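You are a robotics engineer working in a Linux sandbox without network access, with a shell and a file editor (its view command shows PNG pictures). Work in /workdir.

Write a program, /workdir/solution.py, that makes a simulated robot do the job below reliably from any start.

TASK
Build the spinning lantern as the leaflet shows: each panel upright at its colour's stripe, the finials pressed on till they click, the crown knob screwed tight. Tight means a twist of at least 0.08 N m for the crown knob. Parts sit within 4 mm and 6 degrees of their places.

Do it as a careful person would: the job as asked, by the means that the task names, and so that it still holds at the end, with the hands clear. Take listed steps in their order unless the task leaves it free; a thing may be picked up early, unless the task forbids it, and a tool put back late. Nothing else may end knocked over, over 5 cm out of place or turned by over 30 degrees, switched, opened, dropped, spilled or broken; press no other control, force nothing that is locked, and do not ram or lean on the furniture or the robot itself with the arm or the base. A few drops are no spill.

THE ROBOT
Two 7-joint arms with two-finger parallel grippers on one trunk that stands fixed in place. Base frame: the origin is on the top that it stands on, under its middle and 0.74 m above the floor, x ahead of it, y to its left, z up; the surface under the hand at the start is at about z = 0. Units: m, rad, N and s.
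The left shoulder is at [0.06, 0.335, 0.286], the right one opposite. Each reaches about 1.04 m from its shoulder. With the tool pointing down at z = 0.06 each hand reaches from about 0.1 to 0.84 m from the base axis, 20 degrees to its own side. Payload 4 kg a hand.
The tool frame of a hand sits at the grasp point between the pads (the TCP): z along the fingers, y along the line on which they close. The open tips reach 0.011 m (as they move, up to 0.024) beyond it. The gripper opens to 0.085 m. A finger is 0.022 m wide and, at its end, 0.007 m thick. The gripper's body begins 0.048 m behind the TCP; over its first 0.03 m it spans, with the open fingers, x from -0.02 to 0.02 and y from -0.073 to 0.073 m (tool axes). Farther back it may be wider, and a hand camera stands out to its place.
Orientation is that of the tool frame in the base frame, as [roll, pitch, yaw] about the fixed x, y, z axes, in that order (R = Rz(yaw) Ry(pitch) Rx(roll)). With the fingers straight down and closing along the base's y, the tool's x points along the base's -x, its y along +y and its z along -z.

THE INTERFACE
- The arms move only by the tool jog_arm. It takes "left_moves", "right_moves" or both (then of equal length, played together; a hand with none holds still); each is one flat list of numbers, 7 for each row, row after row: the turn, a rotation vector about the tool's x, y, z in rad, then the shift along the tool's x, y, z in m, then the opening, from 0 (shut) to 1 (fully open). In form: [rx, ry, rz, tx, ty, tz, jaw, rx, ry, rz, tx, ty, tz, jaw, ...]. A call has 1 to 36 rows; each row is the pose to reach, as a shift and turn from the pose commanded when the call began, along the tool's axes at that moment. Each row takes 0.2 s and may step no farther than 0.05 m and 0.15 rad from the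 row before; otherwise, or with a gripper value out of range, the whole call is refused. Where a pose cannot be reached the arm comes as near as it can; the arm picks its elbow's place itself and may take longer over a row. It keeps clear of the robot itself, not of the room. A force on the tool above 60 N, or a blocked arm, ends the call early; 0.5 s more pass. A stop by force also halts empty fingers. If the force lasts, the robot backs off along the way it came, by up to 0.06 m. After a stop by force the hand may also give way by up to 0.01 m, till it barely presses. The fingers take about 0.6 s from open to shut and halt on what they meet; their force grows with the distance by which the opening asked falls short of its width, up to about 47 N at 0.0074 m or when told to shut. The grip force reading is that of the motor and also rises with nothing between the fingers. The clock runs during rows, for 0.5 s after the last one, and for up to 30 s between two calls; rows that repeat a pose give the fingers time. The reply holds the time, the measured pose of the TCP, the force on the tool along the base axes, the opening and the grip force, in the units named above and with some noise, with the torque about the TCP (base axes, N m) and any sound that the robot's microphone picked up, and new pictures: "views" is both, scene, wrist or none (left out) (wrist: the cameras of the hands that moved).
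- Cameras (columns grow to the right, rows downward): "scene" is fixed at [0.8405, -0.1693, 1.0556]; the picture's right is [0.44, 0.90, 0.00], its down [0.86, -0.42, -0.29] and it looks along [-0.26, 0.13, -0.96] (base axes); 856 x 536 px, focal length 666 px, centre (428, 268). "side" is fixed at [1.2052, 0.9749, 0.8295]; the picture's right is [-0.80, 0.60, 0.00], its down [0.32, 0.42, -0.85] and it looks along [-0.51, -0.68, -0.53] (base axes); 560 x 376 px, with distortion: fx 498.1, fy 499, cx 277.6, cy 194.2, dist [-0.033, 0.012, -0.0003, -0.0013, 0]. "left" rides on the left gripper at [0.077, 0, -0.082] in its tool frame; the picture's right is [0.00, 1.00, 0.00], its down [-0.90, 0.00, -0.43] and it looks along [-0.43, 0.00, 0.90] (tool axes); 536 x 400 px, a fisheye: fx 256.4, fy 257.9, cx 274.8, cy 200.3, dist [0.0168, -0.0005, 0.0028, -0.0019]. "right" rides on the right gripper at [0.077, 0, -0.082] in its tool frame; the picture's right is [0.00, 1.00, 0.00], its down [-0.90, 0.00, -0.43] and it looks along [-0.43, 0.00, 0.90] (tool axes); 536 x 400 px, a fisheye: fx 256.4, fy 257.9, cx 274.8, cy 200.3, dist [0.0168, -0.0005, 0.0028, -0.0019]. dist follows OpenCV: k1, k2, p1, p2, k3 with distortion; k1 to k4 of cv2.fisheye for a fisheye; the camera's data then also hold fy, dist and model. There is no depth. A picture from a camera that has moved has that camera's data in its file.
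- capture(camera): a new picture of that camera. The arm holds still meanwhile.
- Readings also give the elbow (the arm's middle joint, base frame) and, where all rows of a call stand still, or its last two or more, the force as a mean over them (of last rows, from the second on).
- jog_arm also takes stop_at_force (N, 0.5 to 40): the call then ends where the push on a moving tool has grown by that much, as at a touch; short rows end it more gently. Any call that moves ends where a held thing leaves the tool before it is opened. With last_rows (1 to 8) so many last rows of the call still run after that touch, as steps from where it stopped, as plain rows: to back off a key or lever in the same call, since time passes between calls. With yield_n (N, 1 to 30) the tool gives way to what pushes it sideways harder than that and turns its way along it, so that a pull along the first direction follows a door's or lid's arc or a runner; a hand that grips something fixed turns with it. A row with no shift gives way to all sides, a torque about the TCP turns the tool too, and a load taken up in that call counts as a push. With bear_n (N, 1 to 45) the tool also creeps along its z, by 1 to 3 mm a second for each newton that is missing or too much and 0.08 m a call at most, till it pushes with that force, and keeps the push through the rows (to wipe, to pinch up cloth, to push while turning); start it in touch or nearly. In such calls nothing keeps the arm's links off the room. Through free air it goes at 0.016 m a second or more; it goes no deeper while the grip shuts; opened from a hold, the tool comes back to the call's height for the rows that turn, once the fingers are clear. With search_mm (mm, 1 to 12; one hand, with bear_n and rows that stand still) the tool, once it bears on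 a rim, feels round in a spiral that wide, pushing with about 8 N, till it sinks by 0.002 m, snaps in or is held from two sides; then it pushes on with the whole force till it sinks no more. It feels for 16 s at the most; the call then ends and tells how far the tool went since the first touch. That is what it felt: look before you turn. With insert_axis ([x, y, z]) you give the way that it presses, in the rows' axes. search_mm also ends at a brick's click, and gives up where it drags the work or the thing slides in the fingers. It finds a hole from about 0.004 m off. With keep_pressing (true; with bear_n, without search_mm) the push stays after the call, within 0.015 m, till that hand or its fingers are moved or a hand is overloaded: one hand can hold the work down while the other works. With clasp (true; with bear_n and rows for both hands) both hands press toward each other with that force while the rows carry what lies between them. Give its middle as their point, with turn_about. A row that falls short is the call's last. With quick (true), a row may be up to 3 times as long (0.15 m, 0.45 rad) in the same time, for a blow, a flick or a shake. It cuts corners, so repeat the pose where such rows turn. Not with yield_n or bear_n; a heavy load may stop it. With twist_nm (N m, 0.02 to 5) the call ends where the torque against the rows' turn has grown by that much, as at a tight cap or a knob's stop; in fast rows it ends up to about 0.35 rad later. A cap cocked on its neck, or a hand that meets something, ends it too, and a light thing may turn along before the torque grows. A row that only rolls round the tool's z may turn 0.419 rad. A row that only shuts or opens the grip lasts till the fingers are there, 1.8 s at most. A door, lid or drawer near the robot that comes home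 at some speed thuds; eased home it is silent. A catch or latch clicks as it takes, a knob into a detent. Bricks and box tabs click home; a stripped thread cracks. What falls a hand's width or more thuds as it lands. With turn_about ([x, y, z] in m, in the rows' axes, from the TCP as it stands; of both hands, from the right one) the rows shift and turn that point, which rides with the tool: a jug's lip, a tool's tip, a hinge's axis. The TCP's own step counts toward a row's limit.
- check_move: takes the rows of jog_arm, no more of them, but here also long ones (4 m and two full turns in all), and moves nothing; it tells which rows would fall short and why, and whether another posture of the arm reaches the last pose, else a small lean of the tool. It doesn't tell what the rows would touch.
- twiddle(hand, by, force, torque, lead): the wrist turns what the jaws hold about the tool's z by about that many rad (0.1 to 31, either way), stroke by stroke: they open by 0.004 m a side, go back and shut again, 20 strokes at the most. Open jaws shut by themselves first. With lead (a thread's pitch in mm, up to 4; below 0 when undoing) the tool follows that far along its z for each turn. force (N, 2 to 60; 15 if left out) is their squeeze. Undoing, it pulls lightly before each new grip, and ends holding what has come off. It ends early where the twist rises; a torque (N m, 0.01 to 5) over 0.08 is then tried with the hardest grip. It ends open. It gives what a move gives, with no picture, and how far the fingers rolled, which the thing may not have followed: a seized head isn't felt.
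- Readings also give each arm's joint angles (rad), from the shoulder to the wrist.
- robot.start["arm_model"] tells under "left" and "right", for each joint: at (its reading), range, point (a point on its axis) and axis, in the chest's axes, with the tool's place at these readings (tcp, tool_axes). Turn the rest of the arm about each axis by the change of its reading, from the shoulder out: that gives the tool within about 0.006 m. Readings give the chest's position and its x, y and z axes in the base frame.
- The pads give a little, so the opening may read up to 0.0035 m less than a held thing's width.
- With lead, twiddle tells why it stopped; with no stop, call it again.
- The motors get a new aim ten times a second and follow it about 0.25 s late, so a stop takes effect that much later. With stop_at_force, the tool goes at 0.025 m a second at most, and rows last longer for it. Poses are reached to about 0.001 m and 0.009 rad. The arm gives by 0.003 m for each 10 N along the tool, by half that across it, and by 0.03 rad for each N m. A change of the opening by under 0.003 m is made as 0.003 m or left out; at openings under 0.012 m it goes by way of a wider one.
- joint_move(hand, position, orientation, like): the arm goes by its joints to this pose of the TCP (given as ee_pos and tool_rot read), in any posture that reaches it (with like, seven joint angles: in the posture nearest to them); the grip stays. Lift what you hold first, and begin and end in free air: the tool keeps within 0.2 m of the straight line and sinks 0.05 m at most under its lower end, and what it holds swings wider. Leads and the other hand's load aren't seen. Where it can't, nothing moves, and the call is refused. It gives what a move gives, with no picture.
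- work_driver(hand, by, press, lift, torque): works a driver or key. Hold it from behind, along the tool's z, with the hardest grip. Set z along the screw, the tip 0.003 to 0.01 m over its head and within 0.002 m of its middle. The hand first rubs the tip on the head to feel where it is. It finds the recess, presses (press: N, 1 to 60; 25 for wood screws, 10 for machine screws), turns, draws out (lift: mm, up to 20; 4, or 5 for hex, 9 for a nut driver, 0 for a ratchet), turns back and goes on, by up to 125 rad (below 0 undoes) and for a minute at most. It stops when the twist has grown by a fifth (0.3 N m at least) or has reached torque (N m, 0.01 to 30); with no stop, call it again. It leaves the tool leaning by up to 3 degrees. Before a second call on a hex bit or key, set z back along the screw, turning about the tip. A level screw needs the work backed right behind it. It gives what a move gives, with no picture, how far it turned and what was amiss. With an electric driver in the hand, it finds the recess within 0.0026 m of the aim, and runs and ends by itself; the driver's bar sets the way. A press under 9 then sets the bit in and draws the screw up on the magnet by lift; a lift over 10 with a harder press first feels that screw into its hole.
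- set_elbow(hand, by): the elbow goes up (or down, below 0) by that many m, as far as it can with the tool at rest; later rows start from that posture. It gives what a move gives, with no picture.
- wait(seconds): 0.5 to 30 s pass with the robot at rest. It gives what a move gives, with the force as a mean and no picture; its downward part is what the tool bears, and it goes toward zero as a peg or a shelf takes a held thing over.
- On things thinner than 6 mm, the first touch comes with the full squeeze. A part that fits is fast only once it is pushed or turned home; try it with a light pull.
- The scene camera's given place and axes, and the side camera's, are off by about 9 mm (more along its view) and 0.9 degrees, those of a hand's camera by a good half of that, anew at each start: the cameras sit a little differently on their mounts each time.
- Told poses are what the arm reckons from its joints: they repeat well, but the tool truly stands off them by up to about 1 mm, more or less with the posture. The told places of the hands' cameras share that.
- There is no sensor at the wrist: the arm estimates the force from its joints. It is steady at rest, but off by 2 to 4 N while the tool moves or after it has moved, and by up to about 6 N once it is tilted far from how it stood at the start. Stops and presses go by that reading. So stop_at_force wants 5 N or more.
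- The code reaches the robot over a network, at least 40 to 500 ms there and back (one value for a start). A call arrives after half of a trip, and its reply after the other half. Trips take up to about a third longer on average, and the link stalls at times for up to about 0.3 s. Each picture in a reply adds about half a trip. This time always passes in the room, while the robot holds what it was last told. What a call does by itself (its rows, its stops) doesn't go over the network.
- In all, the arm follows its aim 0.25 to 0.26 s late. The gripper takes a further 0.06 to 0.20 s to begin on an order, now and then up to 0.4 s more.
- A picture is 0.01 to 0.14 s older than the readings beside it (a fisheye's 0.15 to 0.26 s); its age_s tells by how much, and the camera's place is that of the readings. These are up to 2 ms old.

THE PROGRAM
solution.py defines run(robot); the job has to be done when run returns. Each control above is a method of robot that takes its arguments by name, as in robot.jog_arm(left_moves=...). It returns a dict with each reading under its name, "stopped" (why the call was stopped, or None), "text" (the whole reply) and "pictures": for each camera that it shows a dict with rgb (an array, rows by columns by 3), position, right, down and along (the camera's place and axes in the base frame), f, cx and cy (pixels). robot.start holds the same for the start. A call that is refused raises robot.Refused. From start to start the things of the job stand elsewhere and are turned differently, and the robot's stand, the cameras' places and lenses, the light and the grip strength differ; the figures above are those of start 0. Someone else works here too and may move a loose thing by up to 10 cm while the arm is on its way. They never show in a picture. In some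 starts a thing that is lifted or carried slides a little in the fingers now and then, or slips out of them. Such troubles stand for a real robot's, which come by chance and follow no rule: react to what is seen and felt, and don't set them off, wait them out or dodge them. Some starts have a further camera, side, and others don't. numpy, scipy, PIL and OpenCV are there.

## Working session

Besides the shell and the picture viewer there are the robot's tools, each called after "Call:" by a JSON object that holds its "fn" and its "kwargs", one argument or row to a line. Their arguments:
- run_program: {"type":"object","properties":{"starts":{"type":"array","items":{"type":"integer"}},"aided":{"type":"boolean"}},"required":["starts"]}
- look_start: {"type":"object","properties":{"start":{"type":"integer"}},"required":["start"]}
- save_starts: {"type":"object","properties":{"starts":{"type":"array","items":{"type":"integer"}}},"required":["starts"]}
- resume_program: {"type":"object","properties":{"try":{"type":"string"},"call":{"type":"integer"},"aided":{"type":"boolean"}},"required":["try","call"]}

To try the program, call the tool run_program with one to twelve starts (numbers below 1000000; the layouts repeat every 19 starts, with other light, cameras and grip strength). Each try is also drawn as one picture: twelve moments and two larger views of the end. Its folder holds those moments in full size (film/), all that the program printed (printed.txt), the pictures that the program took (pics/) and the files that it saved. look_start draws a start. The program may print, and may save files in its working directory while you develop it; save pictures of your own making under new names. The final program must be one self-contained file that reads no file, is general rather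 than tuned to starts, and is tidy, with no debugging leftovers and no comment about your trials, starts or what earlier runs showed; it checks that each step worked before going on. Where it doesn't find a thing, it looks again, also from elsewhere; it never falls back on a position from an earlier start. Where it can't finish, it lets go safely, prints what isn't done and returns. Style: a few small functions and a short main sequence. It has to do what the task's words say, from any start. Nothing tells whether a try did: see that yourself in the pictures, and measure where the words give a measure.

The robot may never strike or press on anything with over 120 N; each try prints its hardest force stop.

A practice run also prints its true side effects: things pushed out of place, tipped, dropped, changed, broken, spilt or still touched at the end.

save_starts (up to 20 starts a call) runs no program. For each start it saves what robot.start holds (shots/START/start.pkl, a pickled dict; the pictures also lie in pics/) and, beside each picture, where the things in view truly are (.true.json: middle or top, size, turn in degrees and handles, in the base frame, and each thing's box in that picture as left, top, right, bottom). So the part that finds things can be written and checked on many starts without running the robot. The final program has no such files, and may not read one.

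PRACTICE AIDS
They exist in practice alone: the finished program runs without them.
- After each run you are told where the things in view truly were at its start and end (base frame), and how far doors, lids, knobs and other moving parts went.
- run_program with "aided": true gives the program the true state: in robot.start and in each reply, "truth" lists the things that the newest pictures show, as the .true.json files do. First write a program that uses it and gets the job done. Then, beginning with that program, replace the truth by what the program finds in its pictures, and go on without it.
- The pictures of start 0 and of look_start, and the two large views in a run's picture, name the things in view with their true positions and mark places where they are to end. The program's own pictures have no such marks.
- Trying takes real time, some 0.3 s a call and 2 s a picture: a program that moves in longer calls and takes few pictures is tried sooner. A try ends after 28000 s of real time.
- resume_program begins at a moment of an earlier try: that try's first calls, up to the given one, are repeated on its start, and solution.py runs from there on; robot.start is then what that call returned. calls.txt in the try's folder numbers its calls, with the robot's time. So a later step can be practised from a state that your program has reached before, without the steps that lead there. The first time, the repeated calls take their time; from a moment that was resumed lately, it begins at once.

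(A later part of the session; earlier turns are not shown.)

```bash
cd /workdir; cat src/g_job.py
```

```text
# ---------------------------------------------------------------- picking

class Slip(Exception):
    """A part has left the fingers."""


def check_hold(arm):
    if not arm.holds():
        raise Slip


def has_fallen(thing):
    return thing.part.racked and is_tumbled(thing.part, thing.pose)


def sight(bench, arm, thing):
    """Looks whether a loose thing is still there, and refines its pose."""
    part, view = thing.part, arm.snap().behind(bench.near(thing))
    twist = 0.5 if part is POST else 20
    found = refit([view], part, thing.pose, rise=0.5, twist=twist)
    note_fit('sight', view, part, thing.pose, found)  #DBG
    if found.support < 0.5 or found.count < 20:
        return False
    both = refit([view] + thing.views, part, found.pose, (3, 2, 2), rise=0.5, twist=twist)
    note_fit('both', view, part, thing.pose, both)  #DBG
    still = np.linalg.norm(Thing(part, both.pose).middle - Thing(part, found.pose).middle) < 4 * MM and both.support > max(0.5, found.support - 0.2)
    pose, thing.views = (both.pose, thing.views + [view]) if still else (found.pose, [view])
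    if not part.period:
        pose = belly_down(pose) if is_lying(thing.pose) else pose @ turn(z=yaw_of(inv(pose) @ thing.pose))
    bench.update(thing, pose)
    return True


def gripped(arm, part, pose, grip):
    """The load of a hand that was to grip a part at the pose. The fingers centre and square it, but only across the line on which they close."""
    error = to_six(inv(arm.pose) @ pose @ grip.path[-1]) * (1, 0, 1, 0, 1, 0)
    return Thing(part, from_six(error) @ inv(grip.hold))


def reach_in(arm, clear, hand, grip):
    """Brings the open hand down by way of the clear pose, and for a nip from the table's top on over the edge; tells whether it got there."""
    nip = len(grip.path) > 1
    arm.feel((clear, 5 * MM), (raised(hand, -2 * MM * nip), 5 * MM))
    short = (arm.pose - hand)[2, 3]
    if nip and short < 2.5 * MM:
        arm.play(arm.through([raised(hand, short) @ inv(grip.pose) @ step for step in grip.path], 3 * MM), stop_at_force=15)
    return short < 2.5 * MM


def grab(bench, plan):
    """Grips the thing as planned and draws it steadily up; tells whether the hand has it."""
    arm, thing, part, grip = plan.arm, plan.thing, plan.thing.part, plan.grip
    hand, fallen = thing.pose @ grip.pose, has_fallen(thing)
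    back = unit(UP - hand[2, 1] * hand[:3, 1])
    clear = shift(*back * (min(thing.skin[:, 2].max() - apply(hand, skin(fingers(grip.span)))[:, 2].min(), 0.06) + 20 * MM)) @ hand
    arm.move(at_least(clear, arm.aim) if fallen else clear)
    reached = reach_in(arm, clear, hand, grip)
    if reached and (arm.take(part, grip.span) or grip.hold is not grip.pose):
        load = gripped(arm, part, thing.pose, grip)
        clear = at_least(raised(arm.aim, 0.03), raised(hand, 0.11)) if fallen else clear
        arm.move(clear, step=(4 if fallen else 8) * MM)
        if arm.holds():
            arm.load, arm.source = load, None if fallen else thing.pose
            bench.loose.remove(thing)
            return True
    log('  ! grab failed')  #DBG
    if fallen or not reached:
        bench.blocked.append(hand)
    arm.grip(grip.opening)
    arm.move(at_least(clear, raised(arm.aim, 0.01)), step=0.02)
    return False


def let_go(arm, away=np.zeros(3)):
    """Opens the fingers a little and draws them up off the part, keeping away from what is close behind it."""
    rise = arm.held.skin[:, 2].max() - apply(arm.pose, skin(fingers(arm.span)))[:, 2].min() + 25 * MM
    if away.any():
        arm.move(shift(*away * 0.8 * MM) @ arm.aim)
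    arm.opening, arm.load = max(arm.span + (9.2 if arm.load.part.flat else 11) * MM, 12.2 * MM), None
    arm.grip(arm.opening)
    aside = shift(*away * 2 * MM) @ arm.aim
    arm.move(aside, raised(aside, rise), step=0.02)


def set_down(bench, arm, goal):
    """Sets the held part down outside the lantern."""
    part, hand = arm.load.part, goal @ inv(arm.load.pose)
    bench.travel(arm, raised(hand, 0.02))
    check_hold(arm)
    arm.feel((raised(hand, 8 * MM), 5 * MM), (raised(hand, -4 * MM), 1.5 * MM), force=6)
    log('   stood at %.1f' % ((arm.pose - hand)[2, 3] * 1e3))  #DBG
    let_go(arm)
    if abs(tilt_of(goal) - ROCK) < DEG:
        goal = shift(*apply(goal, (-part.width / 2, 0, 0)) + unit(goal[:3, 0] * (1, 1, 0)) * part.width / 2)
    bench.loose.append(Thing(part, goal))


def put_back(bench, arm):
    """Sets the held part down where it stood, or else on a free spot as it hangs."""
    held = arm.held
    aside = shift(*free_spots(bench, held)[0][:3, 3] - (*held.middle[:2], held.skin[:, 2].min())) @ held.pose
    set_down(bench, arm, aside if arm.source is None else arm.source)


def drag(bench, plan):
    """Drags a panel that lies flat as planned, and finds it again."""
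    arm, thing = plan.arm, plan.thing
    hand, step = thing.pose @ plan.grip.pose, (Thing(thing.part, plan.goal).middle - thing.middle) * (1, 1, 0)
    log('DRAG', arm.name, 'cost %.2f' % plan.cost, step * 1e3)  #DBG
    arm.opening = 0
    bench.travel(arm, raised(hand, 0.03))
    arm.feel((raised(hand, 6 * MM), 5 * MM), (raised(hand, -8 * MM), 1.5 * MM), force=6)
    way = step + 6 * MM * unit(step)
    arm.play(arm.path(arm.aim, shift(*way) @ arm.aim, max(6 * MM, np.linalg.norm(way) / 35)), bear_n=6)
    arm.move(raised(arm.aim, 0.04))
    bench.loose.remove(thing)
    for after in bench.look_for(thing.part, thing.middle + step):
        if (after.middle - thing.middle) @ step < 0.4 * step @ step:
            bench.snags.append(unit(step))


def plan_pick(bench, things, goal):
    """Long parts that have fallen come first, as they may be in the way, and small ones that lie come last."""
    for thing in things:
        thing.pose = belly_down(thing.pose) if is_lying(thing.pose) and not thing.part.period else thing.pose
    return (cheapest(plan_salvage(bench, thing, thing.pose) for thing in things if has_fallen(thing))
            or cheapest(plan_carry(bench, thing, goal) for thing in things if not is_lying(thing.pose))
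            or cheapest(plan_stand(bench, thing) for thing in things))


def pick(bench, part, goal):
    """Takes a part of the kind in the way that suits the goal, righting it first if it lies; gives the plan."""
    fresh = []
    for _ in range(20):
        plan = plan_pick(bench, [thing for thing in bench.loose if thing.part is part] or bench.look_for(part), goal)
        if not plan:
            raise Trouble(f"no {part.name} was found")
        arm, thing = plan.arm, plan.thing
        log('PICK', part.name, arm.name, 'cost %.2f' % plan.cost, 'grip', s6(plan.grip.pose), 'open %.0f own %.1f' % (plan.grip.opening * 1e3, plan.grip.cost), 'hold', s6(plan.grip.hold), 'at', s6(thing.pose), 'goal', plan.goal is not None and s6(plan.goal))  #DBG
        if has_fallen(thing) and plan.cost > 1.5 * AWKWARD:
            dragging = plan_drag(bench, thing) if lies_flat(thing, 10) else None
            if dragging and dragging.cost < plan.cost - 1:
                drag(bench, dragging)
                continue
            if plan.cost > sum(CROWDING.values()):
                raise Trouble(f"the {part.name} lies where it can't be gripped")
        arm.opening = plan.grip.opening
        bench.travel(arm, raised(thing.pose @ plan.grip.pose, 0.045 if is_lying(thing.pose) else part.size[2] - part.tips + 0.03))
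        if not (sight(bench, arm, thing) or thing in fresh) or not grab(bench, plan):
            log('  ! not sighted or grabbed')  #DBG
            bench.loose.remove(thing)
            fresh = bench.look_for(part, thing.middle)
        elif has_fallen(thing):
            return regrip(bench, arm, goal)
        elif is_lying(thing.pose):
            set_down(bench, arm, plan.goal)
        else:
            return plan
    raise Trouble(f"the {part.name} could not be picked up")


# ---------------------------------------------------------------- passing a fallen part from hand to hand

def find_load(bench, arm):
    """Has the other hand look how a part sits in the fingers, from a rough guess."""
    watcher, held = bench.other(arm), arm.held
    bench.travel(watcher, plan_watch(watcher, [arm.aim], held.middle, held))
    views = [bench.snap(eye).behind(bench.loose + bench.built) for eye in (arm, watcher)]
    check_hold(arm)
    pads = arm.pose @ shift(z=finger_reach(arm.gap) - PINCH)
    starts = [pads @ shift(aside, 0, out) @ turn(y=swing * DEG) @ inv(pads) @ held.pose
              for aside, out, swing in product((0, -0.012, 0.012), (0, 0.012), (0, -8, 8, -18, 18, -30, 30, -42, 42, -54, 54))]
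    best = max((fit(views, held.part.solids, start, (6, 0.5, 6, 1, 6, 1), (10, 7, 4, 3), pads) for start in starts), key=lambda found: found.support)
    found = fit(views, held.part.solids, right_way_up(views[1:], held.part, best.pose), (3, 0.5, 3, 1, 3, 1), (3, 2, 2), pads)
    for view in views: note_fit('shown', view, held.part, held.pose, found)  #DBG
    log('   in hand change', s6(inv(pads) @ found.pose @ inv(held.pose) @ pads))  #DBG
    if found.support > 0.35:
        arm.load.pose = inv(arm.pose) @ found.pose


def hand_over(bench, giver, plan):
    """Passes the load to the other hand; gives the arm that has it afterwards."""
    taker, held = plan.arm, giver.held
    hand, taker.opening = held.pose @ plan.grip.pose, plan.grip.opening + 4 * MM
    log('HANDOVER to', taker.name, 'cost %.2f' % plan.cost, 'grip', s6(plan.grip.pose), 'hand', s6(hand @ DOWN))  #DBG
    bench.travel(taker, hand @ shift(z=-BACK_OFF - 0.01))
    taker.move(hand @ shift(z=-0.07))
    if not taker.play(taker.path(taker.aim, hand, 5 * MM), stop_at_force=8) and taker.take(held.part, plan.grip.span):
        taker.load, taker.source, giver.load = gripped(taker, held.part, held.pose, plan.grip), None, None
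        giver, taker = taker, giver
    taker.grip(taker.span + PLAY)
    taker.move(taker.aim @ shift(z=-BACK_OFF), step=0.015)
    check_hold(giver)
    return giver


def regrip(bench, arm, goal):
    """Passes a part that was picked up anyhow from hand to hand, till one holds it as the goal needs; gives the plan."""
    for _ in range(5):
        plan = plan_handover(bench, arm, goal)
        bench.travel(arm, plan.goal @ inv(arm.load.pose))
        check_hold(arm)
        find_load(bench, arm)
        if plan_fitting(bench, arm, goal).cost > AWKWARD:
            plan = plan_handover(bench, arm, goal, [arm.held.pose])
            arm = hand_over(bench, arm, plan) if plan.cost < 2 * AWKWARD else arm
        plan = plan_fitting(bench, arm, goal)
        log('   fitting cost %.2f' % plan.cost)  #DBG
        if plan.cost <= AWKWARD:
            return plan
    raise Trouble(f"the {plan.thing.part.name} could not be taken the right way up")


# ---------------------------------------------------------------- measuring at the lantern

def needs_watcher(part):
    """Tells whether the part stands so far out of the fingers that the other hand's camera can see how it hangs."""
    return part.size.max() > 0.05


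def look(bench, arm, watched):
    """The hands' pictures of the lantern. The first updates its pose, and the other is brought in line with that."""
    base = inv(bench.plinth.pose)
    model = [Solid(apply(base @ thing.pose, solid.points), solid.tint) for thing in bench.built for solid in thing.part.solids]
    views, lined_up = [], []
    for eye in [arm, bench.other(arm)][:1 + watched]:
        view = bench.snap(eye)
        views.append(view.behind(bench.loose + bench.doubtful + ([arm.held] if arm.load else [])))
        found = fit([view], model, shift(*bench.plinth.pose[:2, 3]) @ turn(z=yaw_of(bench.plinth.pose)), (2, 2, 0.3, 0.05, 0.05, 1.5))
        note_fit('lantern', view, PLINTH, bench.plinth.pose, found)  #DBG
        if found.support > 0.4 and found.count > 60:
            if lined_up:
                view.pose = bench.plinth.pose @ inv(found.pose) @ view.pose
            else:
                bench.move_lantern(found.pose)
            lined_up.append(view)
    if not lined_up:
        follow_plinth(bench, views)
    return views


def follow_plinth(bench, views):
    """Finds the plinth again after it has been moved."""
    places = likely_places(views, PLINTH, around(bench.plinth.middle, 0.14), 2)
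    found = max((refit(views, PLINTH, place, (14, 12, 8, 6, 4, 3, 2)) for place in places), key=lambda found: found.support, default=None)
    log('  ! lantern not seen', found and (s6(found.pose), found.support, found.count))  #DBG
    if found and found.support > 0.5 and found.count > 100:
        bench.move_lantern(found.pose)


def fit_load(bench, arm, views):
    """Finds how the part sits in the fingers, and tells whether it could: it may have slid and swung, and a panel stood aside in its slot."""
    part, pose = arm.load.part, arm.held.pose
    views = [view.behind(bench.built) for view in views]
    pads = upright(arm.pose @ shift(z=finger_reach(arm.gap) - PINCH))
    slack = np.array((0.4, 0.4, 2, 0.4, 2, 0.4) if needs_watcher(part) else (0.15, 0.4, 2, 0.4, 0.8, 0.4))

    def best_of(changes, start):
        """The best fit after one of the changes about the pads; the first is favoured."""
        fits = [fit(views, part.solids, pads @ change @ inv(pads) @ start, 1.4 * slack, (6, 4, 3), pads) for change in changes]
        log('   supports %.2f %.2f' % (fits[0].support, max(f.support for f in fits)))  #DBG
        return max(fits, key=lambda found: found.support + 0.03 * (found is fits[0])).pose

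    drops, swings = np.arange(0, part.size[2] - part.tips, 6 * MM), (0, -5, 5, -11, 11) if part.racked else (0,)
    rough = best_of([shift(z=drop) @ turn(y=swing * DEG) for drop, swing in product(drops, swings)], pose)
    if part.flat:
        rough = best_of([shift(x=aside * MM) for aside in sorted(range(-24, 25, 4), key=abs)], rough)
    found = fit(views, part.solids, rough, slack, (3, 2, 2), pads)
    for view in views: note_fit('load', view, part, pose, found)  #DBG
    log('   in hand change', s6(inv(pads) @ found.pose @ inv(pose) @ pads))  #DBG
    if found.support > 0.35:
        arm.load.pose = inv(arm.pose) @ found.pose
    return found.support > 0.35


def host_offset(bench, arm, views, seat):
    """How far the tops of the seat's hosts stand off their places."""
    offsets = []
    for host in (host.thing for host in seat.hosts):
        top, screens = (0, 0, host.part.size[2]), bench.near(host) + [arm.held]
        found = fit([view.behind(screens) for view in views], host.part.solids, host.pose, (0.8, 0.8, 0.3, 0.7, 0.7, 2), (6, 4, 3, 2, 2))
        for view in views: note_fit('host', view, host.part, host.pose, found)  #DBG
        offsets.append((apply(found.pose, top) - apply(host.pose, top)) * (found.support > 0.4 and found.count > 15))
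    log('   offsets', (np.array(offsets) * 1e3).round(1).tolist())  #DBG
    return np.mean(offsets, axis=0) * (1, 1, 0) if offsets else np.zeros(3)


def is_seated(thing, pose):
    """Tells whether a thing that was found at the pose is where it belongs."""
    error = inv(thing.pose) @ pose
    return np.linalg.norm(error[:3, 3]) < 3.5 * MM and tilt_of(error) < 5 * DEG


def shows_seated(bench, views, thing):
    found = fit([view.behind(bench.near(thing)) for view in views], thing.part.solids, thing.pose, (1.5, 1.5, 1.5, 1.5, 1.5, 2))
    for view in views: note_fit('placed', view, thing.part, thing.pose, found)  #DBG
    return found.support > 0.4 and found.count > 12 and is_seated(thing, found.pose)


# ---------------------------------------------------------------- placing

NUDGES = [np.zeros(3)] * 2 + [apply(turn(z=(start + way) * DEG), (radius * MM, 0, 0))
                              for radius, start in ((1.2, 0), (2.1, 30)) for way in (0, 180, 60, 240, 120, 300)]
THREAD, PITCH = 5.8 * MM, 1 * MM  # how far the knob goes down its thread, in all and in one turn
THREAD_TURN = 2 * np.pi * THREAD / PITCH


class Seat:
    """A part's place on the plinth. entry is how far above it the part meets what guides it: the hosts, or else the plinth."""

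    def __init__(self, part, pose, entry, hosts=()):
        self.part, self.pose, self.entry, self.hosts, self.thing = part, pose, entry * MM, hosts, None


def post_watcher(bench, arm, seat, home):
    """Brings the free hand's camera to bear on the mouth of the seat, if there is a way."""
    watcher, mouth = bench.other(arm), apply(bench.plinth.pose @ seat.pose, (0, 0, seat.entry + 0.01))
    with suppress(Trouble):
        bench.travel(watcher, plan_watch(watcher, [arm.aim, raised(home, seat.entry), home], mouth, arm.held))


def lower(arm, home, entry, offset):
    """Lowers the part through the mouth of its seat, which stands off by the offset, till it touches down."""
    mouth = shift(*offset) @ raised(home, entry)
    level = max(arm.aim[2, 3], mouth[2, 3] + 16 * MM)
    arm.move(*[raised(pose, level - pose[2, 3]) for pose in (arm.aim, mouth)], raised(mouth, 16 * MM))
    arm.feel((raised(mouth, 6 * MM), 5 * MM), (raised(mouth, -6 * MM), 2 * MM), (raised(home, 5 * MM), 5 * MM), (raised(home, -7 * MM), 2 * MM))
    log('   height %.1f' % ((arm.pose - home)[2, 3] * 1e3), 'lateral', (arm.pose - home)[:2, 3] * 1e3)  #DBG
    check_hold(arm)


def insert(bench, plan, seat):
    """Brings the held part into its seat; tells whether it sits there.

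    It draws the part back and measures anew when it catches, and takes a new grip on a long one that has swung in the fingers."""
    arm, spot, watched = plan.arm, inv(bench.plinth.pose) @ plan.goal, needs_watcher(seat.part)

    def home():
        return bench.plinth.pose @ spot @ inv(arm.load.pose)

    def is_home():
        return (arm.pose - home())[2, 3] < min(3 * MM, seat.entry / 2)

    for nudge in NUDGES:
        bench.travel(arm, shift(*unit(home()[:3, 0] * (1, 1, 0)) * -0.035) @ raised(home(), seat.entry + 0.02))
        check_hold(arm)
        if watched:
            post_watcher(bench, arm, seat, home())
        views = look(bench, arm, watched)
        check_hold(arm)
        if not fit_load(bench, arm, views) and seat.part.racked:
            log('  ! hold lost')  #DBG
            plan = regrip(bench, arm, bench.plinth.pose @ seat.pose)
            arm, spot = plan.arm, inv(bench.plinth.pose) @ plan.goal
            continue
        arm.heard = ""
        lower(arm, home(), seat.entry, host_offset(bench, arm, views, seat) + nudge)
        if watched and not is_home():
            fit_load(bench, arm, look(bench, arm, watched))
            log('  ! caught; now height %.1f' % ((arm.pose - home())[2, 3] * 1e3))  #DBG
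        if is_home():
            return True
        arm.move(raised(arm.aim, max(0, (home() - arm.aim)[2, 3] + seat.entry) + 16 * MM), step=8 * MM)
    return False


def click_finial(arm, finial):
    """Presses on the finial's tip with the shut fingers, harder each time, till it clicks."""
    arm.grip(0)
    tip = apply(finial.pose, (0, 0, FINIAL.size[2]))
    hand = shift(*(tip - apply(arm.aim, (0, 0, finger_reach(0))))) @ arm.aim
    inward = unit((arm.shoulder - tip) * (1, 1, 0))
    for forces in ((16, 24, 32, 40), (40, 15)):
        if "snap" not in arm.heard:
            arm.move(raised(hand, 8 * MM))
            arm.feel((raised(hand, -6 * MM), 2 * MM))
            log('   tip at %.1f' % ((arm.pose - hand)[2, 3] * 1e3))  #DBG
        for force in forces:
            if "snap" not in arm.heard:
                arm.feel((shift(*(0.15 * inward - UP) * 0.04) @ arm.aim, 2.5 * MM), force=force)
    arm.move(raised(hand, 25 * MM))
    finial.pose = raised(finial.pose, -1.3 * MM)
    return "snap" in arm.heard


def screw_knob(bench, arm):
    """Turns the knob down its thread, with a new grip when the old one is shallow; tells whether it came tight near the thread's end."""
    foot, rolled, reason = arm.held.pose[:3, 3], 0, ""
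    for _ in range(6):
        tips = foot + UP * (KNOB.tips - THREAD * min(1, rolled / THREAD_TURN))
        hand = shift(*tips - apply(arm.aim, (0, 0, finger_reach(KNOB.width)))) @ arm.aim
        if reason or (arm.aim - hand)[2, 3] > 4 * MM:
            arm.grip(KNOB.width + PLAY)
            arm.feel((hand, 2 * MM))
            arm.take(KNOB, KNOB.width)
            check_hold(arm)
        reply = bench.robot.twiddle(hand=arm.name, by=31, force=30, torque=0.13, lead=PITCH / MM)
        reason, rolled = arm.read(reply), rolled + reply["fingers rolled"]
        arm.aim, arm.opening = arm.pose, arm.gap
        st(arm, 'twiddle', True)  #DBG
        if "torque" in reason:
            return rolled > THREAD_TURN / 2
    return False


def confirm(bench, arm, thing):
    """Looks whether a thing sits in its place under the hand, if need be from two more sides."""
    if np.linalg.norm(arm.pose[:2, 3] - thing.middle[:2]) > 0.08:
        return False
    for aside in (None, 0.05, -0.1):
        if aside:
            bench.travel(arm, raised(upright(arm.aim), 0.01) @ shift(y=aside))
        if shows_seated(bench, look(bench, arm, needs_watcher(thing.part)), thing):
            return True
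    log('  ! not confirmed')  #DBG
    return False


def is_in_place(bench, arm, thing, felt):
    """Tells whether a part that the hand has let go sits in its place. If that can't be seen, and it lies nowhere else, the feel counts."""
    spot, bench.doubtful = arm.pose[:3, 3], [thing]
    seen = confirm(bench, arm, thing)
    strays = [] if seen else bench.look_for(thing.part, spot)
    bench.doubtful = []
    for stray in strays:
        if is_seated(thing, stray.pose):
            bench.loose.remove(stray)
            return True
    return seen or (felt and not strays)


def centre_vane(bench, vane):
    """A brush of the fingers can leave the spindle leaning in its hole; this draws it upright by the vane wheel's hub."""
    for _ in range(3):
        plan = plan_carry(bench, vane, vane.pose)
        arm, arm.opening = plan.arm, plan.grip.opening
        bench.travel(arm, raised(vane.pose @ plan.grip.pose, 0.07))
        view = look(bench, arm, watched=False)[0].behind(bench.near(vane))
        found = fit([view], VANE.solids, vane.pose, (5, 5, 0.3, 1, 1, 1), (12, 9, 6, 4, 3, 2, 2))
        note_fit('vane', view, VANE, vane.pose, found)  #DBG
        offset, hand = (found.pose - vane.pose)[:2, 3], vane.pose @ plan.grip.pose
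        if found.support < 0.4 or np.linalg.norm(offset) < 2.5 * MM:
            return
        arm.move(shift(*offset, 0.03) @ hand)
        if not arm.feel((shift(*offset) @ hand, 5 * MM)) and arm.take(VANE, VANE.width):
            arm.move(hand, step=2 * MM)
        arm.grip(plan.grip.opening)
        arm.move(raised(arm.aim, 0.04), step=0.02)
    print("Not done: the spindle leans")


def mount(bench, seat):
    """Fetches a part for the seat and fits it, beginning again if it slips out or won't go in."""
    save_state(bench, seat)  #DBG
    part = seat.part
    for _ in range(5):
        fast = False
        try:
            inserted = insert(bench, pick(bench, part, bench.plinth.pose @ seat.pose), seat)
            arm = bench.carrier
            if not inserted:
                log('  ! put back')  #DBG
                put_back(bench, arm)
                continue
            fast = part is not KNOB or screw_knob(bench, arm)
            let_go(arm, (bench.plinth.pose @ seat.pose)[:3, 0] * part.flat)
        except Slip:
            arm = bench.carrier
            log('SLIP', part.name, s6(arm.pose))  #DBG
            arm.load = None
            arm.grip(arm.span + PLAY)
        screwed = part is KNOB and fast
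        thing = Thing(part, raised(bench.plinth.pose @ seat.pose, -THREAD * screwed))
        if screwed or is_in_place(bench, arm, thing, fast):
            seat.thing = thing
            bench.built.append(thing)
            if part is FINIAL and not click_finial(arm, thing):
                print("Not done: a finial did not click")
            if part is KNOB and not fast:
                print("Not done: the crown knob is not tight")
            return
    raise Trouble(f"the {part.name} could not be fitted")


# ---------------------------------------------------------------- the leaflet

def leaflet(bench):
    """The seats in the leaflet's order; of like parts, the one farthest from the left shoulder comes first."""
    corners = sorted(CORNERS, key=lambda corner: -np.linalg.norm(apply(bench.plinth.pose, np.r_[corner, 0] * MM) - bench.arms[1].shoulder))
    lights = [Seat(LIGHT, shift(x * MM, 0, 18 * MM), 8) for x in (28, -28)]
    spindle = Seat(SPINDLE, shift(z=8.5 * MM), 17.5)
    drum = Seat(DRUM, shift(z=71 * MM), 56.5, [spindle])
    vane = Seat(VANE, shift(z=111 * MM), 16.5, [drum])
    posts = [Seat(POST, shift(x * MM, y * MM, 10 * MM), 16) for x, y in corners]
    panels = [Seat(part, STRIPES[tint] @ shift(55 * MM, 0, 26 * MM), 110.5, [post for post in posts if post.pose[:3, 3] @ STRIPES[tint][:3, 0] > 0])
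              for tint, part in PANELS.items()]
    roof = Seat(ROOF, shift(z=136.3 * MM), 16, posts)
    finials = [Seat(FINIAL, raised(post.pose, 132.5 * MM), 10, [post]) for post in posts]
    return [*lights, spindle, drum, vane, *posts, *panels, roof, *finials, Seat(KNOB, shift(z=156.2 * MM + THREAD), 4.3, [roof])]


def build(bench):
    bench.survey()
    for seat in leaflet(bench):
        if seat.part is ROOF:
            centre_vane(bench, next(thing for thing in bench.built if thing.part is VANE))
        mount(bench, seat)


def clear_hands(bench):
    for arm in bench.arms:
        if arm.load:
            with suppress(Slip):
                put_back(bench, arm)
            arm.load = None
    bench.park()


def run(robot):
    bench = Bench(robot)
    for job in (build, clear_hands):
        try:
            job(bench)
        except (Trouble, robot.Refused) as trouble:
            print("Not done:", trouble)
    for part, count in KIT.items():
        fitted = sum(thing.part is part for thing in bench.built)
        if fitted < count:
            print(f"Not fitted: {part.name} ({count - fitted} of {count})")
```

```bash
cd /workdir; cat /tmp/q3.py; echo ------; cat /tmp/q4.py; echo -----; cat dev/ld.py; echo ----; cat dev/x_short.py; cat src/b_parts.py
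```

```text
exec(open('/workdir/dev/ld.py').read())
import glob,pickle
out=[]
for d in sorted(sum([glob.glob('/workdir/runs/%s_start*'%b) for b in sys.argv[2:]],[])):
    V=runviews(d); F=stream(d+'/fits.pkl')
    for f in F:
        part=PARTS[f['part']]
        if f['label']!='load' or needs_watcher(part): continue
        v=V[f['n']]; v.blockers=blk(f); pose=f['start']
        pads=upright(v.tool@shift(z=finger_reach(part.width)-PINCH)); slack=np.array((0.15,0.4,2,0.4,0.8,0.4))
        res={}
        for sw in (0,-7,7,-14,14,-21,21):
            fits=[fit([v],part.solids,pads@shift(z=dr)@turn(y=sw*DEG)@inv(pads)@pose,1.4*slack,(6,4,3),pads) for dr in np.arange(0,part.size[2]-part.tips,6*MM)[:3]]
            b=max(fits,key=lambda x:x.support); res[sw]=(b.support,to_six(inv(pads)@b.pose@inv(pose)@pads))
        out.append((d.split('/')[-1],f['n'],part.name,f['support'],res))
pickle.dump(out,open(sys.argv[1],'wb'))
------
import pickle,numpy as np
R=pickle.load(open('/tmp/q3a.pkl','rb'))+pickle.load(open('/tmp/q3b.pkl','rb'))
print(len(R))
for name in ('tea light','finial','crown knob'):
    S=[r for r in R if r[2]==name and '127' not in r[0]]
    g=np.array([max(v[0] for k,v in r[4].items() if k)-r[4][0][0] for r in S])
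    print(name,len(S),'base sup',np.percentile([r[4][0][0] for r in S],(0,5,50)).round(2),'gain',np.percentile(g,(50,80,90,95,99,100)).round(2))
for r in R:
    k=max(r[4],key=lambda k:r[4][k][0]); g=r[4][k][0]-r[4][0][0]
    if g>0.1 and ('127' not in r[0] or r[1]%4==1 or r[1]<30): print(r[0],r[1],r[2],'%.2f -> %.2f'%(r[4][0][0],r[4][k][0]),k,'z %.1f sw %.1f'%(r[4][k][1][2]*1e3,np.degrees(r[4][k][1][4])))
-----
import os,glob as _g
for f in sorted(_g.glob('/workdir/src/*.py'))+['/workdir/dev/dv.py']:
    exec(compile(open(f).read(),f,'exec'))
----
# harness: only the first LAST steps
LAST=2
def build(bench):
    bench.survey(); bench.seats=leaflet(bench)
    for seat in bench.seats[:LAST]: mount(bench,seat)


# ---------------------------------------------------------------- the parts (sizes in mm, origin under the middle)

class Part:
    """A kind of part.

    slices are the heights at which it is searched for and period the turn after which it looks the same (0 if it is round).
    It is gripped across width, with the finger tips at the height tips and told to close by squeeze more than that.
    rack is the height at which it waits in a rack, if it does, cover what hides it there, and lean how far it may be tilted where it waits.
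    fallen are the solids to look for once it has tumbled.
    """

    def __init__(self, name, solids, slices, width=0, tips=0, squeeze=6, period=0, rack=None, cover=(), lean=1, fallen=None):
        self.name, self.solids, self.slices = name, solids, np.array(slices) * MM
        self.width, self.tips, self.squeeze, self.period, self.lean = width * MM, tips * MM, squeeze * MM, period * DEG, lean
        self.racked, self.level, self.cover = rack is not None, (5 if rack is None else rack) * MM, list(cover)
        self.bulk = Solid(np.vstack([solid.points for solid in solids]), None)
        self.size, self.tint = np.ptp(self.bulk.points, axis=0), next(solid.tint for solid in solids if solid.tint)
        self.flat, self.fallen, self.skin = self.size[0] < 5 * MM, fallen or solids, skin(solids)


QUARTERS = [turn(z=k * np.pi / 2) for k in range(4)]
STRIPES = dict(zip(("yellow", "green", "blue", "red"), QUARTERS))
CORNERS = [(55, 55), (-55, 55), (-55, -55), (55, -55)]


def panel(tint):
    faces = [block(tint, (1.5, 1.55), (-40.5, 40.5), (7, 99), side) for side in QUARTERS[::2]]
    solids = faces + [block(None, (-1.5, 1.5), (-49, 49), (0, 104.95)), block(tint, (-1.5, 1.5), (-49, 49), (104.95, 105))]
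    cover = [block(None, (1.5, 2.2), (-40.5, 40.5), (0, 24), side) for side in QUARTERS[::2]]
    fallen = faces + [block("steel", (-1.5, 1.5), (-49, 49), (0, 105))]
    return Part(tint + " panel", solids, [30, 85, 95, 104.98], width=3, tips=61, period=180, rack=8, cover=cover, lean=2, fallen=fallen)


PLINTH = Part("plinth", [block(None, (-78, 78), (-78, 78), (0, 25.9))] + [block(tint, (61, 75), (-42, 42), (25.9, 26), side) for tint, side in STRIPES.items()],
              [25.95], period=360, rack=0, lean=0.01)
LIGHT = Part("tea light", [disc("white", 15, 0, 21.5), lathe("gold", (2, 21.5), (3.3, 26), (0.5, 34))], [8, 20], width=30, tips=10, squeeze=4, lean=12)
SPINDLE = Part("spindle", [disc("steel", 5, 0, 59), disc("white", 8, 59, 62), lathe("steel", (2.5, 62), (2.5, 115), (1, 119))],
               [61], width=5, tips=68, rack=8, lean=2)
DRUM = Part("drum", [disc("white", 28.2, 0, 39.9), disc("dark", 26, 39.9, 39.95), disc("bright", 6.8, 39.95, 40), disc("dark", 3, 40, 40.05)],
            [20, 39.92], width=56, tips=8, squeeze=4, lean=5)
VANE = Part("vane wheel", [disc("gold", 35.4, 0, 6.7), disc(None, 8, 0, 20.5), disc("dark", 2.9, 20.5, 20.55)], [4], width=16, tips=10, lean=3)
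POST = Part("post", [block(None, (-5, 5), (-5, 5), (0, 16)), block("red", (-9, 9), (-9, 9), (16, 126.4)),
                     lathe("gold", (3.4, 126.4), (3.4, 138.9), (1.8, 142.5))],
            [30, 75, 120, 135], width=18, tips=86, period=90, rack=10)
PANELS = {tint: panel(tint) for tint in ("blue", "green", "yellow", "red")}
ROOF = Part("roof frame", [disc("red", 12, 0, 20), disc("gold", 3, 20, 30)] + [disc("red", 11.5, 0, 6, at=corner) for corner in CORNERS]
            + [block("red", x, y, (0, 6), side) for side in QUARTERS for x, y in (((49.2, 60.8), (-55, 55)), ((0, 55), (-3.5, 3.5)))],
            [4], width=24, tips=9, period=90, lean=4)
FINIAL = Part("finial", [lathe("gold", (8, 0), (8, 13.8), (0.7, 22))], [7], width=16, tips=3)
KNOB = Part("crown knob", [disc("gold", 13, 0, 15), lathe("gold", (7, 15), (10.2, 25.7), (0.7, 37.3))], [10], width=26, tips=3)
KIT = {POST: 4, ROOF: 1, DRUM: 1, VANE: 1, **dict.fromkeys(PANELS.values(), 1), LIGHT: 2, SPINDLE: 1, KNOB: 1, FINIAL: 4}

# The hand without its fingers, in the tool frame.
HAND = [block(None, (-31, 31), (-43, 43), (-100, -63)), disc(None, 39, -150, -90), disc(None, 48, -360, -150),
        block(None, (-62, -30), (-22, 22), (-118, -68)), block(None, (30, 96), (-18, 18), (-112, -76)), block(None, (30, 92), (-46, 46), (-200, -135))]


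def finger_reach(gap):
    """How far the finger tips stand beyond the TCP; they swing forward as they close."""
    return 57.15 * MM * np.sqrt(1 - ((gap / 2 - 5 * MM) / (57.15 * MM)) ** 2) - 32.6 * MM


def fingers(gap):
    """Both fingers with their links, in the tool frame."""
    tip, pad = finger_reach(gap) / MM, gap / 2 / MM
    sections = ([(11, pad, pad + 7, tip), (11, pad, pad + 12, tip - 9), (11, pad, pad + 13, tip - 38)],
                [(14, pad + 1, pad + 22, tip - 35), (19.5, pad + 1, pad + 30, tip - 50), (19.5, 7, 63 + 0.25 * pad, -75)])
    return [Solid(apply(side, np.array([(x, y, z) for half, *ys, z in section for x in (-half, half) for y in ys]) * MM), None)
            for side in QUARTERS[::2] for section in sections]
```

```bash
cd /workdir; cat src/c_vision.py; cat runs/043_start127/printed.txt | cut -c1-200 | head -120
```

```text
# ---------------------------------------------------------------- pictures

GAMMA = 2.2
BLUR = 0.15  # pixels by which all edges of a picture may seem to lie farther in or out


def tint_score(tint, rgb):
    """How much of a tint the colours have; it steps down across an outline of that tint."""
    r, g, b = np.moveaxis(rgb + 12.0, -1, 0)
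    if tint == "red":
        return (r - g) / (r + g)
    if tint == "green":
        return (2 * g - r - b) / (2 * g + r + b) * 1.5
    if tint == "blue":
        return (2 * b - r - g) / (2 * b + r + g)
    if tint == "yellow":
        return (np.minimum(r, g) - b) / 100
    if tint == "gold":
        return (np.minimum(r, g) - b) / (np.minimum(r, g) + b)
    if tint == "white":
        least = np.minimum(np.minimum(r, g), b)
        return 0.6 * least / np.maximum(np.maximum(r, g), b) + 0.3 * np.log(least / 255)
    if tint == "grey":
        return np.minimum(np.minimum(r, g), b) / np.maximum(np.maximum(r, g), b)
    return np.log((r + g + b) / 765) / (2 if tint == "bright" else -2)


class View:
    """A picture with its camera's pose and lens."""

    def __init__(self, picture, pose):
        self.rgb, self.pose = picture["rgb"].astype(np.float32), pose
        self.focal = np.array([picture["f"], picture.get("fy", picture["f"])])
        self.centre = np.array([picture["cx"], picture["cy"]])
        self.fisheye = picture["dist"] if picture.get("model") == "fisheye" else None
        self.hands, self.blockers, self.likeness = [], [], {}

    def behind(self, things):
        """The view, with the hands and these things marked as hiding what is behind them."""
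        self.blockers = self.hands + [(thing.part.solids, thing.pose) for thing in things]
        return self

    def project(self, points):
        local = (points - self.pose[:3, 3]) @ self.pose[:3, :3]
        if self.fisheye is None:
            return local[..., :2] / local[..., 2:] * self.focal + self.centre
        off = np.hypot(local[..., 0], local[..., 1]) + 1e-12
        angle = np.arctan2(off, local[..., 2]).clip(0, 1.45)
        bent = angle * np.polyval(np.r_[self.fisheye[::-1], 1], angle ** 2)
        return local[..., :2] * (bent / off)[..., None] * self.focal + self.centre

    def shows(self, pixels, margin=3):
        height, width = self.rgb.shape[:2]
        inside = np.all((pixels > margin) & (pixels < [width - margin, height - margin]), axis=-1)
        if self.fisheye is not None:
            inside &= np.linalg.norm(pixels - self.centre, axis=-1) < 0.49 * width - margin
        return inside

    def colours(self, pixels):
        pixels = pixels.astype(np.float32)
        return cv2.remap(self.rgb, pixels[..., 0], pixels[..., 1], cv2.INTER_CUBIC, borderMode=cv2.BORDER_REPLICATE).clip(0, 255)


def outline(view, solids, pose):
    """The visible outline of a part: points in its own frame, their tints and their normals in the picture."""
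    eye = apply(inv(pose), view.pose[:3, 3])
    pixel = 1 / view.focal[0]
    rims = [(solid, *solid.rim(eye, 2.5 * pixel)) for solid in solids if solid.tint]
    owner = np.concatenate([[solids.index(solid)] * len(points) for solid, points, _ in rims])
    points, out = (np.vstack([rim[k] for rim in rims]) for k in (1, 2))
    palette = np.array([solid.tint or "" for solid in solids])
    tints = palette[owner]
    rays, depth = unit(points - eye), np.linalg.norm(points - eye, axis=1)
    outer = rays + 2 * pixel * out
    others = owner != np.arange(len(solids))[:, None]
    hidden = np.array([solid.entry(eye, rays) for solid in solids]) < depth - 0.4 * MM
    beside = np.where(others, [solid.entry(eye, outer) - 1e-7 * k for k, solid in enumerate(solids)], np.inf)
    crowded = (beside < depth - 2 * MM) & [solid.distance(points) > 0.2 * MM for solid in solids]
    alike = np.isfinite(beside.min(0)) & (palette[beside.argmin(0)] == tints)
    keep = ~(np.any(others & (hidden | crowded), axis=0) | alike)
    for blockers, where in view.blockers:
        local = inv(where) @ pose
        for solid in blockers:
            for probe in (rays - 2 * pixel * out, outer):
                keep &= solid.entry(apply(local, eye), probe @ local[:3, :3].T) > depth + 2 * MM
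    pixels = view.project(apply(pose, points))
    ahead = view.project(apply(pose, points + 0.1 * MM * np.cross(rays, out))) - pixels
    normals = unit(ahead[:, ::-1] * [1, -1])
    normals *= np.sign(np.sum(normals * (view.project(apply(pose, points + 0.1 * MM * out)) - pixels), 1))[:, None]
    keep &= view.shows(pixels)
    return points[keep], tints[keep], pixels[keep], normals[keep]


def find_edges(view, tints, pixels, normals, reach):
    """For each outline pixel, the offset along its normal to the best edge of its tint, and that edge's weight."""
    offsets = np.arange(-reach - 2.5, reach + 2.75, 0.5)
    line = pixels[:, None] + offsets[:, None] * normals[:, None]
    sideways = normals[:, None, ::-1] * [1, -1]
    colours = sum(view.colours(line + k * sideways) for k in (-1, 0, 1)) / 3
    scores = np.zeros(colours.shape[:2])
    for tint in set(tints):
        scores[tints == tint] = tint_score(tint, colours[tints == tint])
    contrast = scores[:, :-6] - scores[:, 6:]
    contrast[tints == "steel"] = np.abs(contrast[tints == "steel"])
    light = 255 * (colours / 255) ** GAMMA
    step = unit(light[:, :-6] - light[:, 6:])[:, 2:-2]
    rise = light[:, 2:-4] - light[:, 4:-2]
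    before, slope, after = (np.sum(rise[:, 2 + k:rise.shape[1] - 2 + k] * step, -1) for k in (-1, 0, 1))
    sharp = np.linalg.norm(colours[:, 4:-6] - colours[:, 6:-4], axis=-1)
    peak = (slope >= before) & (slope >= after) & (slope > 0)
    weight = np.clip(contrast[:, 2:-2] / 0.12, 0, 1) * np.clip(sharp / 8, 0, 1) * peak
    merit = weight * np.sqrt(np.clip(contrast[:, 2:-2], 0, 0.4)) / (1 + (offsets[5:-5] / reach) ** 2)
    best = np.arange(len(pixels)), merit.argmax(1)
    fine = 0.25 * (after - before)[best] / np.maximum((2 * slope - before - after)[best], 1e-6)
    return offsets[5:-5][best[1]] + fine.clip(-0.25, 0.25), weight[best]


class Fit:
    """A fitted pose, and the share of the outline that the pictures bear out."""

    def __init__(self, pose, support, count):
        self.pose, self.support, self.count = pose, support, count

    def merit(self):
        """The support, less what a short outline may get by chance."""
        return self.support - 1.2 / np.sqrt(self.count + 1)


def settle(views, solids, arrange, freedoms, reaches):
    """Finds the x, kept near 0, for which the outline at the pose arrange(x) lies on the pictures' edges."""
    x = np.zeros(freedoms)
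    for reach in reaches:
        found = []
        for view in views:
            points, tints, pixels, normals = outline(view, solids, arrange(x))
            if len(points):
                offsets, weights = find_edges(view, tints, pixels, normals, reach)
                found.append((view, points, normals, pixels + offsets[:, None] * normals, weights))
        if not found:
            return Fit(arrange(x), 0.0, 0)

        def misfit(pose):
            return np.concatenate([np.sum((v.project(apply(pose, p)) - goal) * n, 1) for v, p, n, goal, _ in found])

        weights = np.concatenate([f[4] for f in found])
        errors = misfit(arrange(x))
        slopes = np.array([misfit(arrange(x + 0.01 * axis)) - errors for axis in np.eye(freedoms)]).T / 0.01
        slopes, step = np.c_[slopes, np.full(len(errors), BLUR)], np.zeros(freedoms + 1)
        for scale in np.geomspace(reach, max(0.15 * reach, 0.4), 6):
            trust = weights / (1 + ((errors + slopes @ step) / scale) ** 2) ** 2 / max(1, 0.25 * reach) ** 2
            step = -np.linalg.solve(slopes.T * trust @ slopes + np.eye(freedoms + 1), slopes.T @ (trust * errors) + np.r_[x, 0])
        x += step[:-1]
    return Fit(arrange(x), float(np.mean(weights / (1 + misfit(arrange(x)) ** 4))), len(weights))


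def fit(views, solids, start, slack, reaches=(8, 5, 3, 2, 2), frame=None):
    """Fits a part's pose. slack tells how free it is along (mm) and about (degrees) the axes of frame, by default its own."""
    frame = start if frame is None else frame
    scale, local = np.asarray(slack) * np.repeat([MM, DEG], 3), inv(frame) @ start
    return settle(views, solids, lambda x: frame @ from_six(x * scale) @ local, 6, reaches)


def fit_camera(views, plinth):
    """Fits the plinth together with the camera's seat on the hand that took the views; gives both."""
    scale = np.r_[4 * MM, 4 * MM, 6 * MM, 0.6 * DEG, 0.6 * DEG, 0.6 * DEG, 10 * MM, 10 * MM, 5 * DEG]

    def arrange(x):
        x = x * scale
        for view in views:
            view.pose = view.tool @ MOUNT @ from_six(x[:6])
        return plinth @ shift(*x[6:8]) @ turn(z=x[8])

    return settle(views, PLINTH.solids, arrange, 9, (14, 12, 8, 6, 4, 3, 2, 2)), inv(views[0].tool) @ views[0].pose
```

```bash
cd /workdir; ls runs | tail -30; ls runs/043_start127* | head -30; cat dev/dv.py; python3 /tmp/q4.py
```

```text
037_start94
037_start99
038_start105
039_start105
040_start107
040_start108
040_start109
040_start110
040_start111
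040_start112
040_start113
040_start114
040_start115
040_start116
040_start117
040_start118
041_start119
041_start120
041_start121
041_start122
041_start123
041_start124
041_start125
041_start126
041_start127
041_start128
041_start129
041_start130
043_start122
043_start127
calls.txt
film
film.png
fits.pkl
log.txt
pics
printed.txt
solution.py
state00.pkz
state01.pkz
views0.pkl
views1.pkl
# offline helpers; exec'd after the src parts
import json,glob,pickle,sys
def load(f):
    d=json.load(open(f[:-4]+'.json')); d={k:(np.array(v) if isinstance(v,list) else v) for k,v in d.items()}
    d['rgb']=cv2.imread(f)[:,:,::-1].copy(); return d
def overlay(view,items,size=420,pad=12,label='',box=None,edges=False):
    outs=[outline(view,s,p) for s,p in items]
    allp=np.vstack([o[2] for o in outs]+([view.project(p[:3,3])[None] for s,p in items] if not sum(len(o[2]) for o in outs) else []))
    lo,hi=(allp.min(0)-pad,allp.max(0)+pad) if box is None else (np.array(box[:2]),np.array(box[2:]))
    c=(lo+hi)/2; sc=size/max(hi-lo)
    M=np.array([[sc,0,size/2-sc*c[0]],[0,sc,size/2-sc*c[1]]])
    im=cv2.warpAffine(view.rgb.astype(np.uint8)[:,:,::-1],M,(size,size),flags=cv2.INTER_CUBIC)
    for o in outs:
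        if not len(o[2]): continue
        off,w=find_edges(view,o[1],o[2],o[3],2)
        for p,e,ww in zip(o[2],off,w):
            q=(p*sc+M[:,2]); cv2.circle(im,(int(q[0]*16),int(q[1]*16)),16,(255,255,0) if ww>.4 and abs(e)<1 else (255,0,255),-1,cv2.LINE_AA,4)
    cv2.putText(im,label,(3,14),0,0.45,(0,0,0),3);cv2.putText(im,label,(3,14),0,0.45,(255,255,255),1)
    return im
def grid(ims,cols,f='/tmp/a.png'):
    h=max(i.shape[0] for i in ims);w=max(i.shape[1] for i in ims);rows=(len(ims)+cols-1)//cols
    G=np.zeros((rows*h,cols*w,3),np.uint8)
    for k,i in enumerate(ims): G[k//cols*h:k//cols*h+i.shape[0],k%cols*w:k%cols*w+i.shape[1]]=i
    cv2.imwrite(f,G)
def plane(view,o,ex,ey,w,h,res,g=0.005):
    u=np.arange(-w,w,res); v=np.arange(h,-h,-res)
    P=o+u[None,:,None]*ex+v[:,None,None]*ey
    im=view.colours(view.project(P)).astype(np.uint8)[:,:,::-1].copy()
    for k in range(-int(w/g),int(w/g)+1):
        for j in range(-int(h/g),int(h/g)+1):
            x,y=int(round((k*g+w)/res)),int(round((h-j*g)/res))
            cv2.circle(im,(x,y),1 if (k%2 or j%2) else 2,(255,255,0) if k and j else (255,0,255),-1)
    return im
def s6(p): 
    s=to_six(p); return '[%.1f %.1f %.1f | %.2f %.2f %.2f]'%(*(s[:3]*1e3),*(s[3:]/DEG))
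def A(*a): return np.array(a,float)
np.set_printoptions(precision=3,suppress=True,linewidth=200)
def told(p):
    return shift(*p['position'])@turn(*Rotation.from_matrix(np.array([p['right'],p['down'],p['along']]).T).as_rotvec())
CORR0={'left':from_six(np.r_[A(.243,-.7,1.26)*1e-3,A(.397,.127,.043)*DEG]),'right':from_six(np.r_[A(-1.543,5.927,11.44)*1e-3,A(-.36,-.318,.443)*DEG])}
def V0(f):
    p=load('/workdir/runs/'+f+'.png'); return View(p,told(p)@CORR0[f.split('_')[-1]])
def VS(s): return View(s['pic'],s['pose']@MOUNT@CORR0[s['hand']])
def tune(fn,par,groups,free=None,its=(4,3,2,2),prior=1.5):
    """groups: [views,pose,slack]"""
    from scipy.spatial import cKDTree
    names=free or list(par); p0=np.array([par[k] for k in names],float); p=p0.copy()
    mk=lambda p: fn(**{**par,**dict(zip(names,p))})
    xs=[np.zeros(6) for g in groups]
    for g in groups:
        g[0]=[v for v in g[0] if len(outline(v,mk(p),g[1])[0])>30]
        g.append(fit(g[0],mk(p),g[1],g[2]).pose); g[2]=np.asarray(g[2])*np.repeat([MM,DEG],3)
    for g,x in zip(groups,xs): x[:]=to_six(inv(g[1])@g[3])/g[2]
    for reach in its:
        M=mk(p);E=[]
        for gi,g in enumerate(groups):
            for v in g[0]:
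                pts,ti,px,n=outline(v,M,g[1]@from_six(xs[gi]*g[2])); off,w=find_edges(v,ti,px,n,reach); E.append((gi,v,px+off[:,None]*n,w,px,n))
        def res(z):
            M=mk(z[:len(p)]);o=[]
            for gi,v,goal,w,px0,n0 in E:
                g=groups[gi]; pts,ti,px,n=outline(v,M,g[1]@from_six(z[len(p)+6*gi:len(p)+6*gi+6]*g[2]))
                d,j=cKDTree(np.c_[px,n*3]).query(np.c_[px0,n0*3]); o.append(np.sum((px[j]-goal)*n[j],1)*(d<2.5))
            return np.concatenate(o)
        z=np.r_[p,np.concatenate(xs)]; w=np.concatenate([e[3] for e in E]); r=res(z)
        hs=np.r_[np.full(len(p),.15),np.concatenate([np.minimum(1,np.array([2e-4]*3+[3e-3]*3)/g[2]) for g in groups])]
        J=np.array([(res(z+h*a)-res(z-h*a))/2/h for h,a in zip(hs,np.eye(len(z)))]).T
        W=np.r_[np.full(len(p),1/prior**2),np.ones(6*len(groups))]; z0=np.r_[p0,np.zeros(6*len(groups))];st=np.zeros(len(z))
        for sc in(reach,1.5,1,.7,.7):
            t=w/(1+((r+J@st)/sc)**2)**2
            st=-np.linalg.solve(J.T*t@J+np.diag(W),J.T@(t*r)+W*(z-z0))
        z+=st;p=z[:len(p)];xs=list(z[len(p):].reshape(-1,6))
    print(fn.__name__,{k:round(float(v),2) for k,v in zip(names,p)})
    ims=[]
    for g,x in zip(groups,xs):
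        g[3]=g[1]@from_six(x*g[2]); print('   ',s6(g[3]),round(fit(g[0],mk(p),g[3],g[2]/np.repeat([MM,DEG],3),reaches=(2,)).support,2))
        ims+=[overlay(v,[(mk(p),g[3])],size=290) for v in g[0]]
    return ims
def dataset(k):
    d=glob.glob(f'/workdir/runs/00[56]_start{k}')[0]
    S=pickle.load(open(d+'/shots.pkl','rb'))
    for s in S:
        v=View(s['pic'],s['pose']@MOUNT); v.tool=s['pose']; v.blockers=[(fingers(s['gap']),s['pose'])]; s['view']=v
    tr=json.load(open(f'/workdir/shots/{k}/pics/000_scene.true.json'))['things']
    return S,tr
def stream(f):
    out=[]
    with open(f,'rb') as h:
        while True:
            try: out.append(pickle.load(h))
            except EOFError: return out
PARTS={p.name:p for p in [PLINTH,*KIT]}
def runviews(d):
    V={}
    for s in [s for f in sorted(glob.glob(d+'/views*.pkl')) for s in stream(f)]:
        v=View(dict(rgb=s['rgb'],f=s['focal'][0],fy=s['focal'][1],cx=s['centre'][0],cy=s['centre'][1],dist=s['fisheye'],model='fisheye'),s['tool']@s['camera'])
        v.tool=s['tool'];v.gap=s['gap'];v.hand=s['hand'];v.n=s['n'];v.hands=v.blockers=[(fingers(s['gap']),s['tool'])];V[s['n']]=v
    return V
def blk(f): return [([Solid(p,t) for p,t in b],w) for b,w in f['blockers']]
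def rundir(a):
    r,k=a.split(':'); return glob.glob(f'/workdir/runs/{int(r):03d}_*start{k}')[0]
def state(a,step):
    import zlib
    d=pickle.loads(zlib.decompress(open(rundir(a)+'/state%02d.pkz'%step,'rb').read()))
    T=[Thing(PARTS[n],p) for n,p in d['things']]; return T[:d['nloose']],T[d['nloose']:],d
def log(*a): print(*a)
364
tea light 116 base sup [0.37 0.47 0.84] gain [-0.04  0.01  0.2   0.28  0.32  0.36]
finial 175 base sup [0.39 0.49 0.84] gain [-0.07  0.03  0.07  0.11  0.15  0.18]
crown knob 43 base sup [0.58 0.61 0.75] gain [-0.18 -0.11 -0.08 -0.07 -0.03 -0.01]
033_start104 100 finial 0.63 -> 0.80 -7 z 2.0 sw -7.5
033_start99 96 finial 0.46 -> 0.58 -7 z 2.7 sw -7.2
040_start107 95 finial 0.75 -> 0.88 -7 z 1.4 sw -7.3
040_start109 101 finial 0.55 -> 0.73 -7 z 1.8 sw -7.1
040_start113 98 finial 0.71 -> 0.84 -7 z 0.9 sw -7.3
040_start118 91 finial 0.40 -> 0.50 21 z -1.8 sw 21.0
040_start118 99 finial 0.78 -> 0.89 -7 z 1.4 sw -6.9
043_start127 29 tea light 0.31 -> 0.56 -14 z 1.3 sw -13.8
043_start127 33 tea light 0.24 -> 0.56 -14 z 0.7 sw -13.4
043_start127 37 tea light 0.27 -> 0.55 -14 z 0.8 sw -13.8
043_start127 57 tea light 0.49 -> 0.73 7 z 1.7 sw 9.2
026_start67 99 finial 0.47 -> 0.62 -14 z 3.4 sw -14.0
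026_start69 110 finial 0.78 -> 0.90 -7 z 1.1 sw -7.3
026_start72 20 tea light 0.51 -> 0.68 -7 z 0.3 sw -7.1
029_start84 24 tea light 0.58 -> 0.69 7 z -1.5 sw 6.3
029_start84 26 tea light 0.51 -> 0.80 -14 z 0.2 sw -14.0
029_start84 27 tea light 0.53 -> 0.82 -14 z -0.7 sw -14.0
029_start84 28 tea light 0.50 -> 0.76 -14 z -0.8 sw -14.5
029_start84 29 tea light 0.46 -> 0.77 -21 z -0.1 sw -20.6
029_start84 30 tea light 0.49 -> 0.76 -14 z -0.7 sw -14.4
029_start84 31 tea light 0.46 -> 0.75 -21 z -0.2 sw -20.5
029_start84 32 tea light 0.49 -> 0.79 -14 z -0.8 sw -14.5
029_start84 33 tea light 0.51 -> 0.76 -14 z -1.0 sw -14.2
029_start84 34 tea light 0.49 -> 0.77 -14 z -0.8 sw -14.2
029_start84 35 tea light 0.46 -> 0.82 -21 z -0.4 sw -20.7
029_start84 36 tea light 0.50 -> 0.74 -14 z -1.0 sw -14.4
029_start84 37 tea light 0.49 -> 0.82 -21 z -0.2 sw -20.5
029_start84 110 finial 0.78 -> 0.89 -7 z 2.4 sw -7.3
029_start88 95 finial 0.78 -> 0.92 -7 z 1.8 sw -7.3
```

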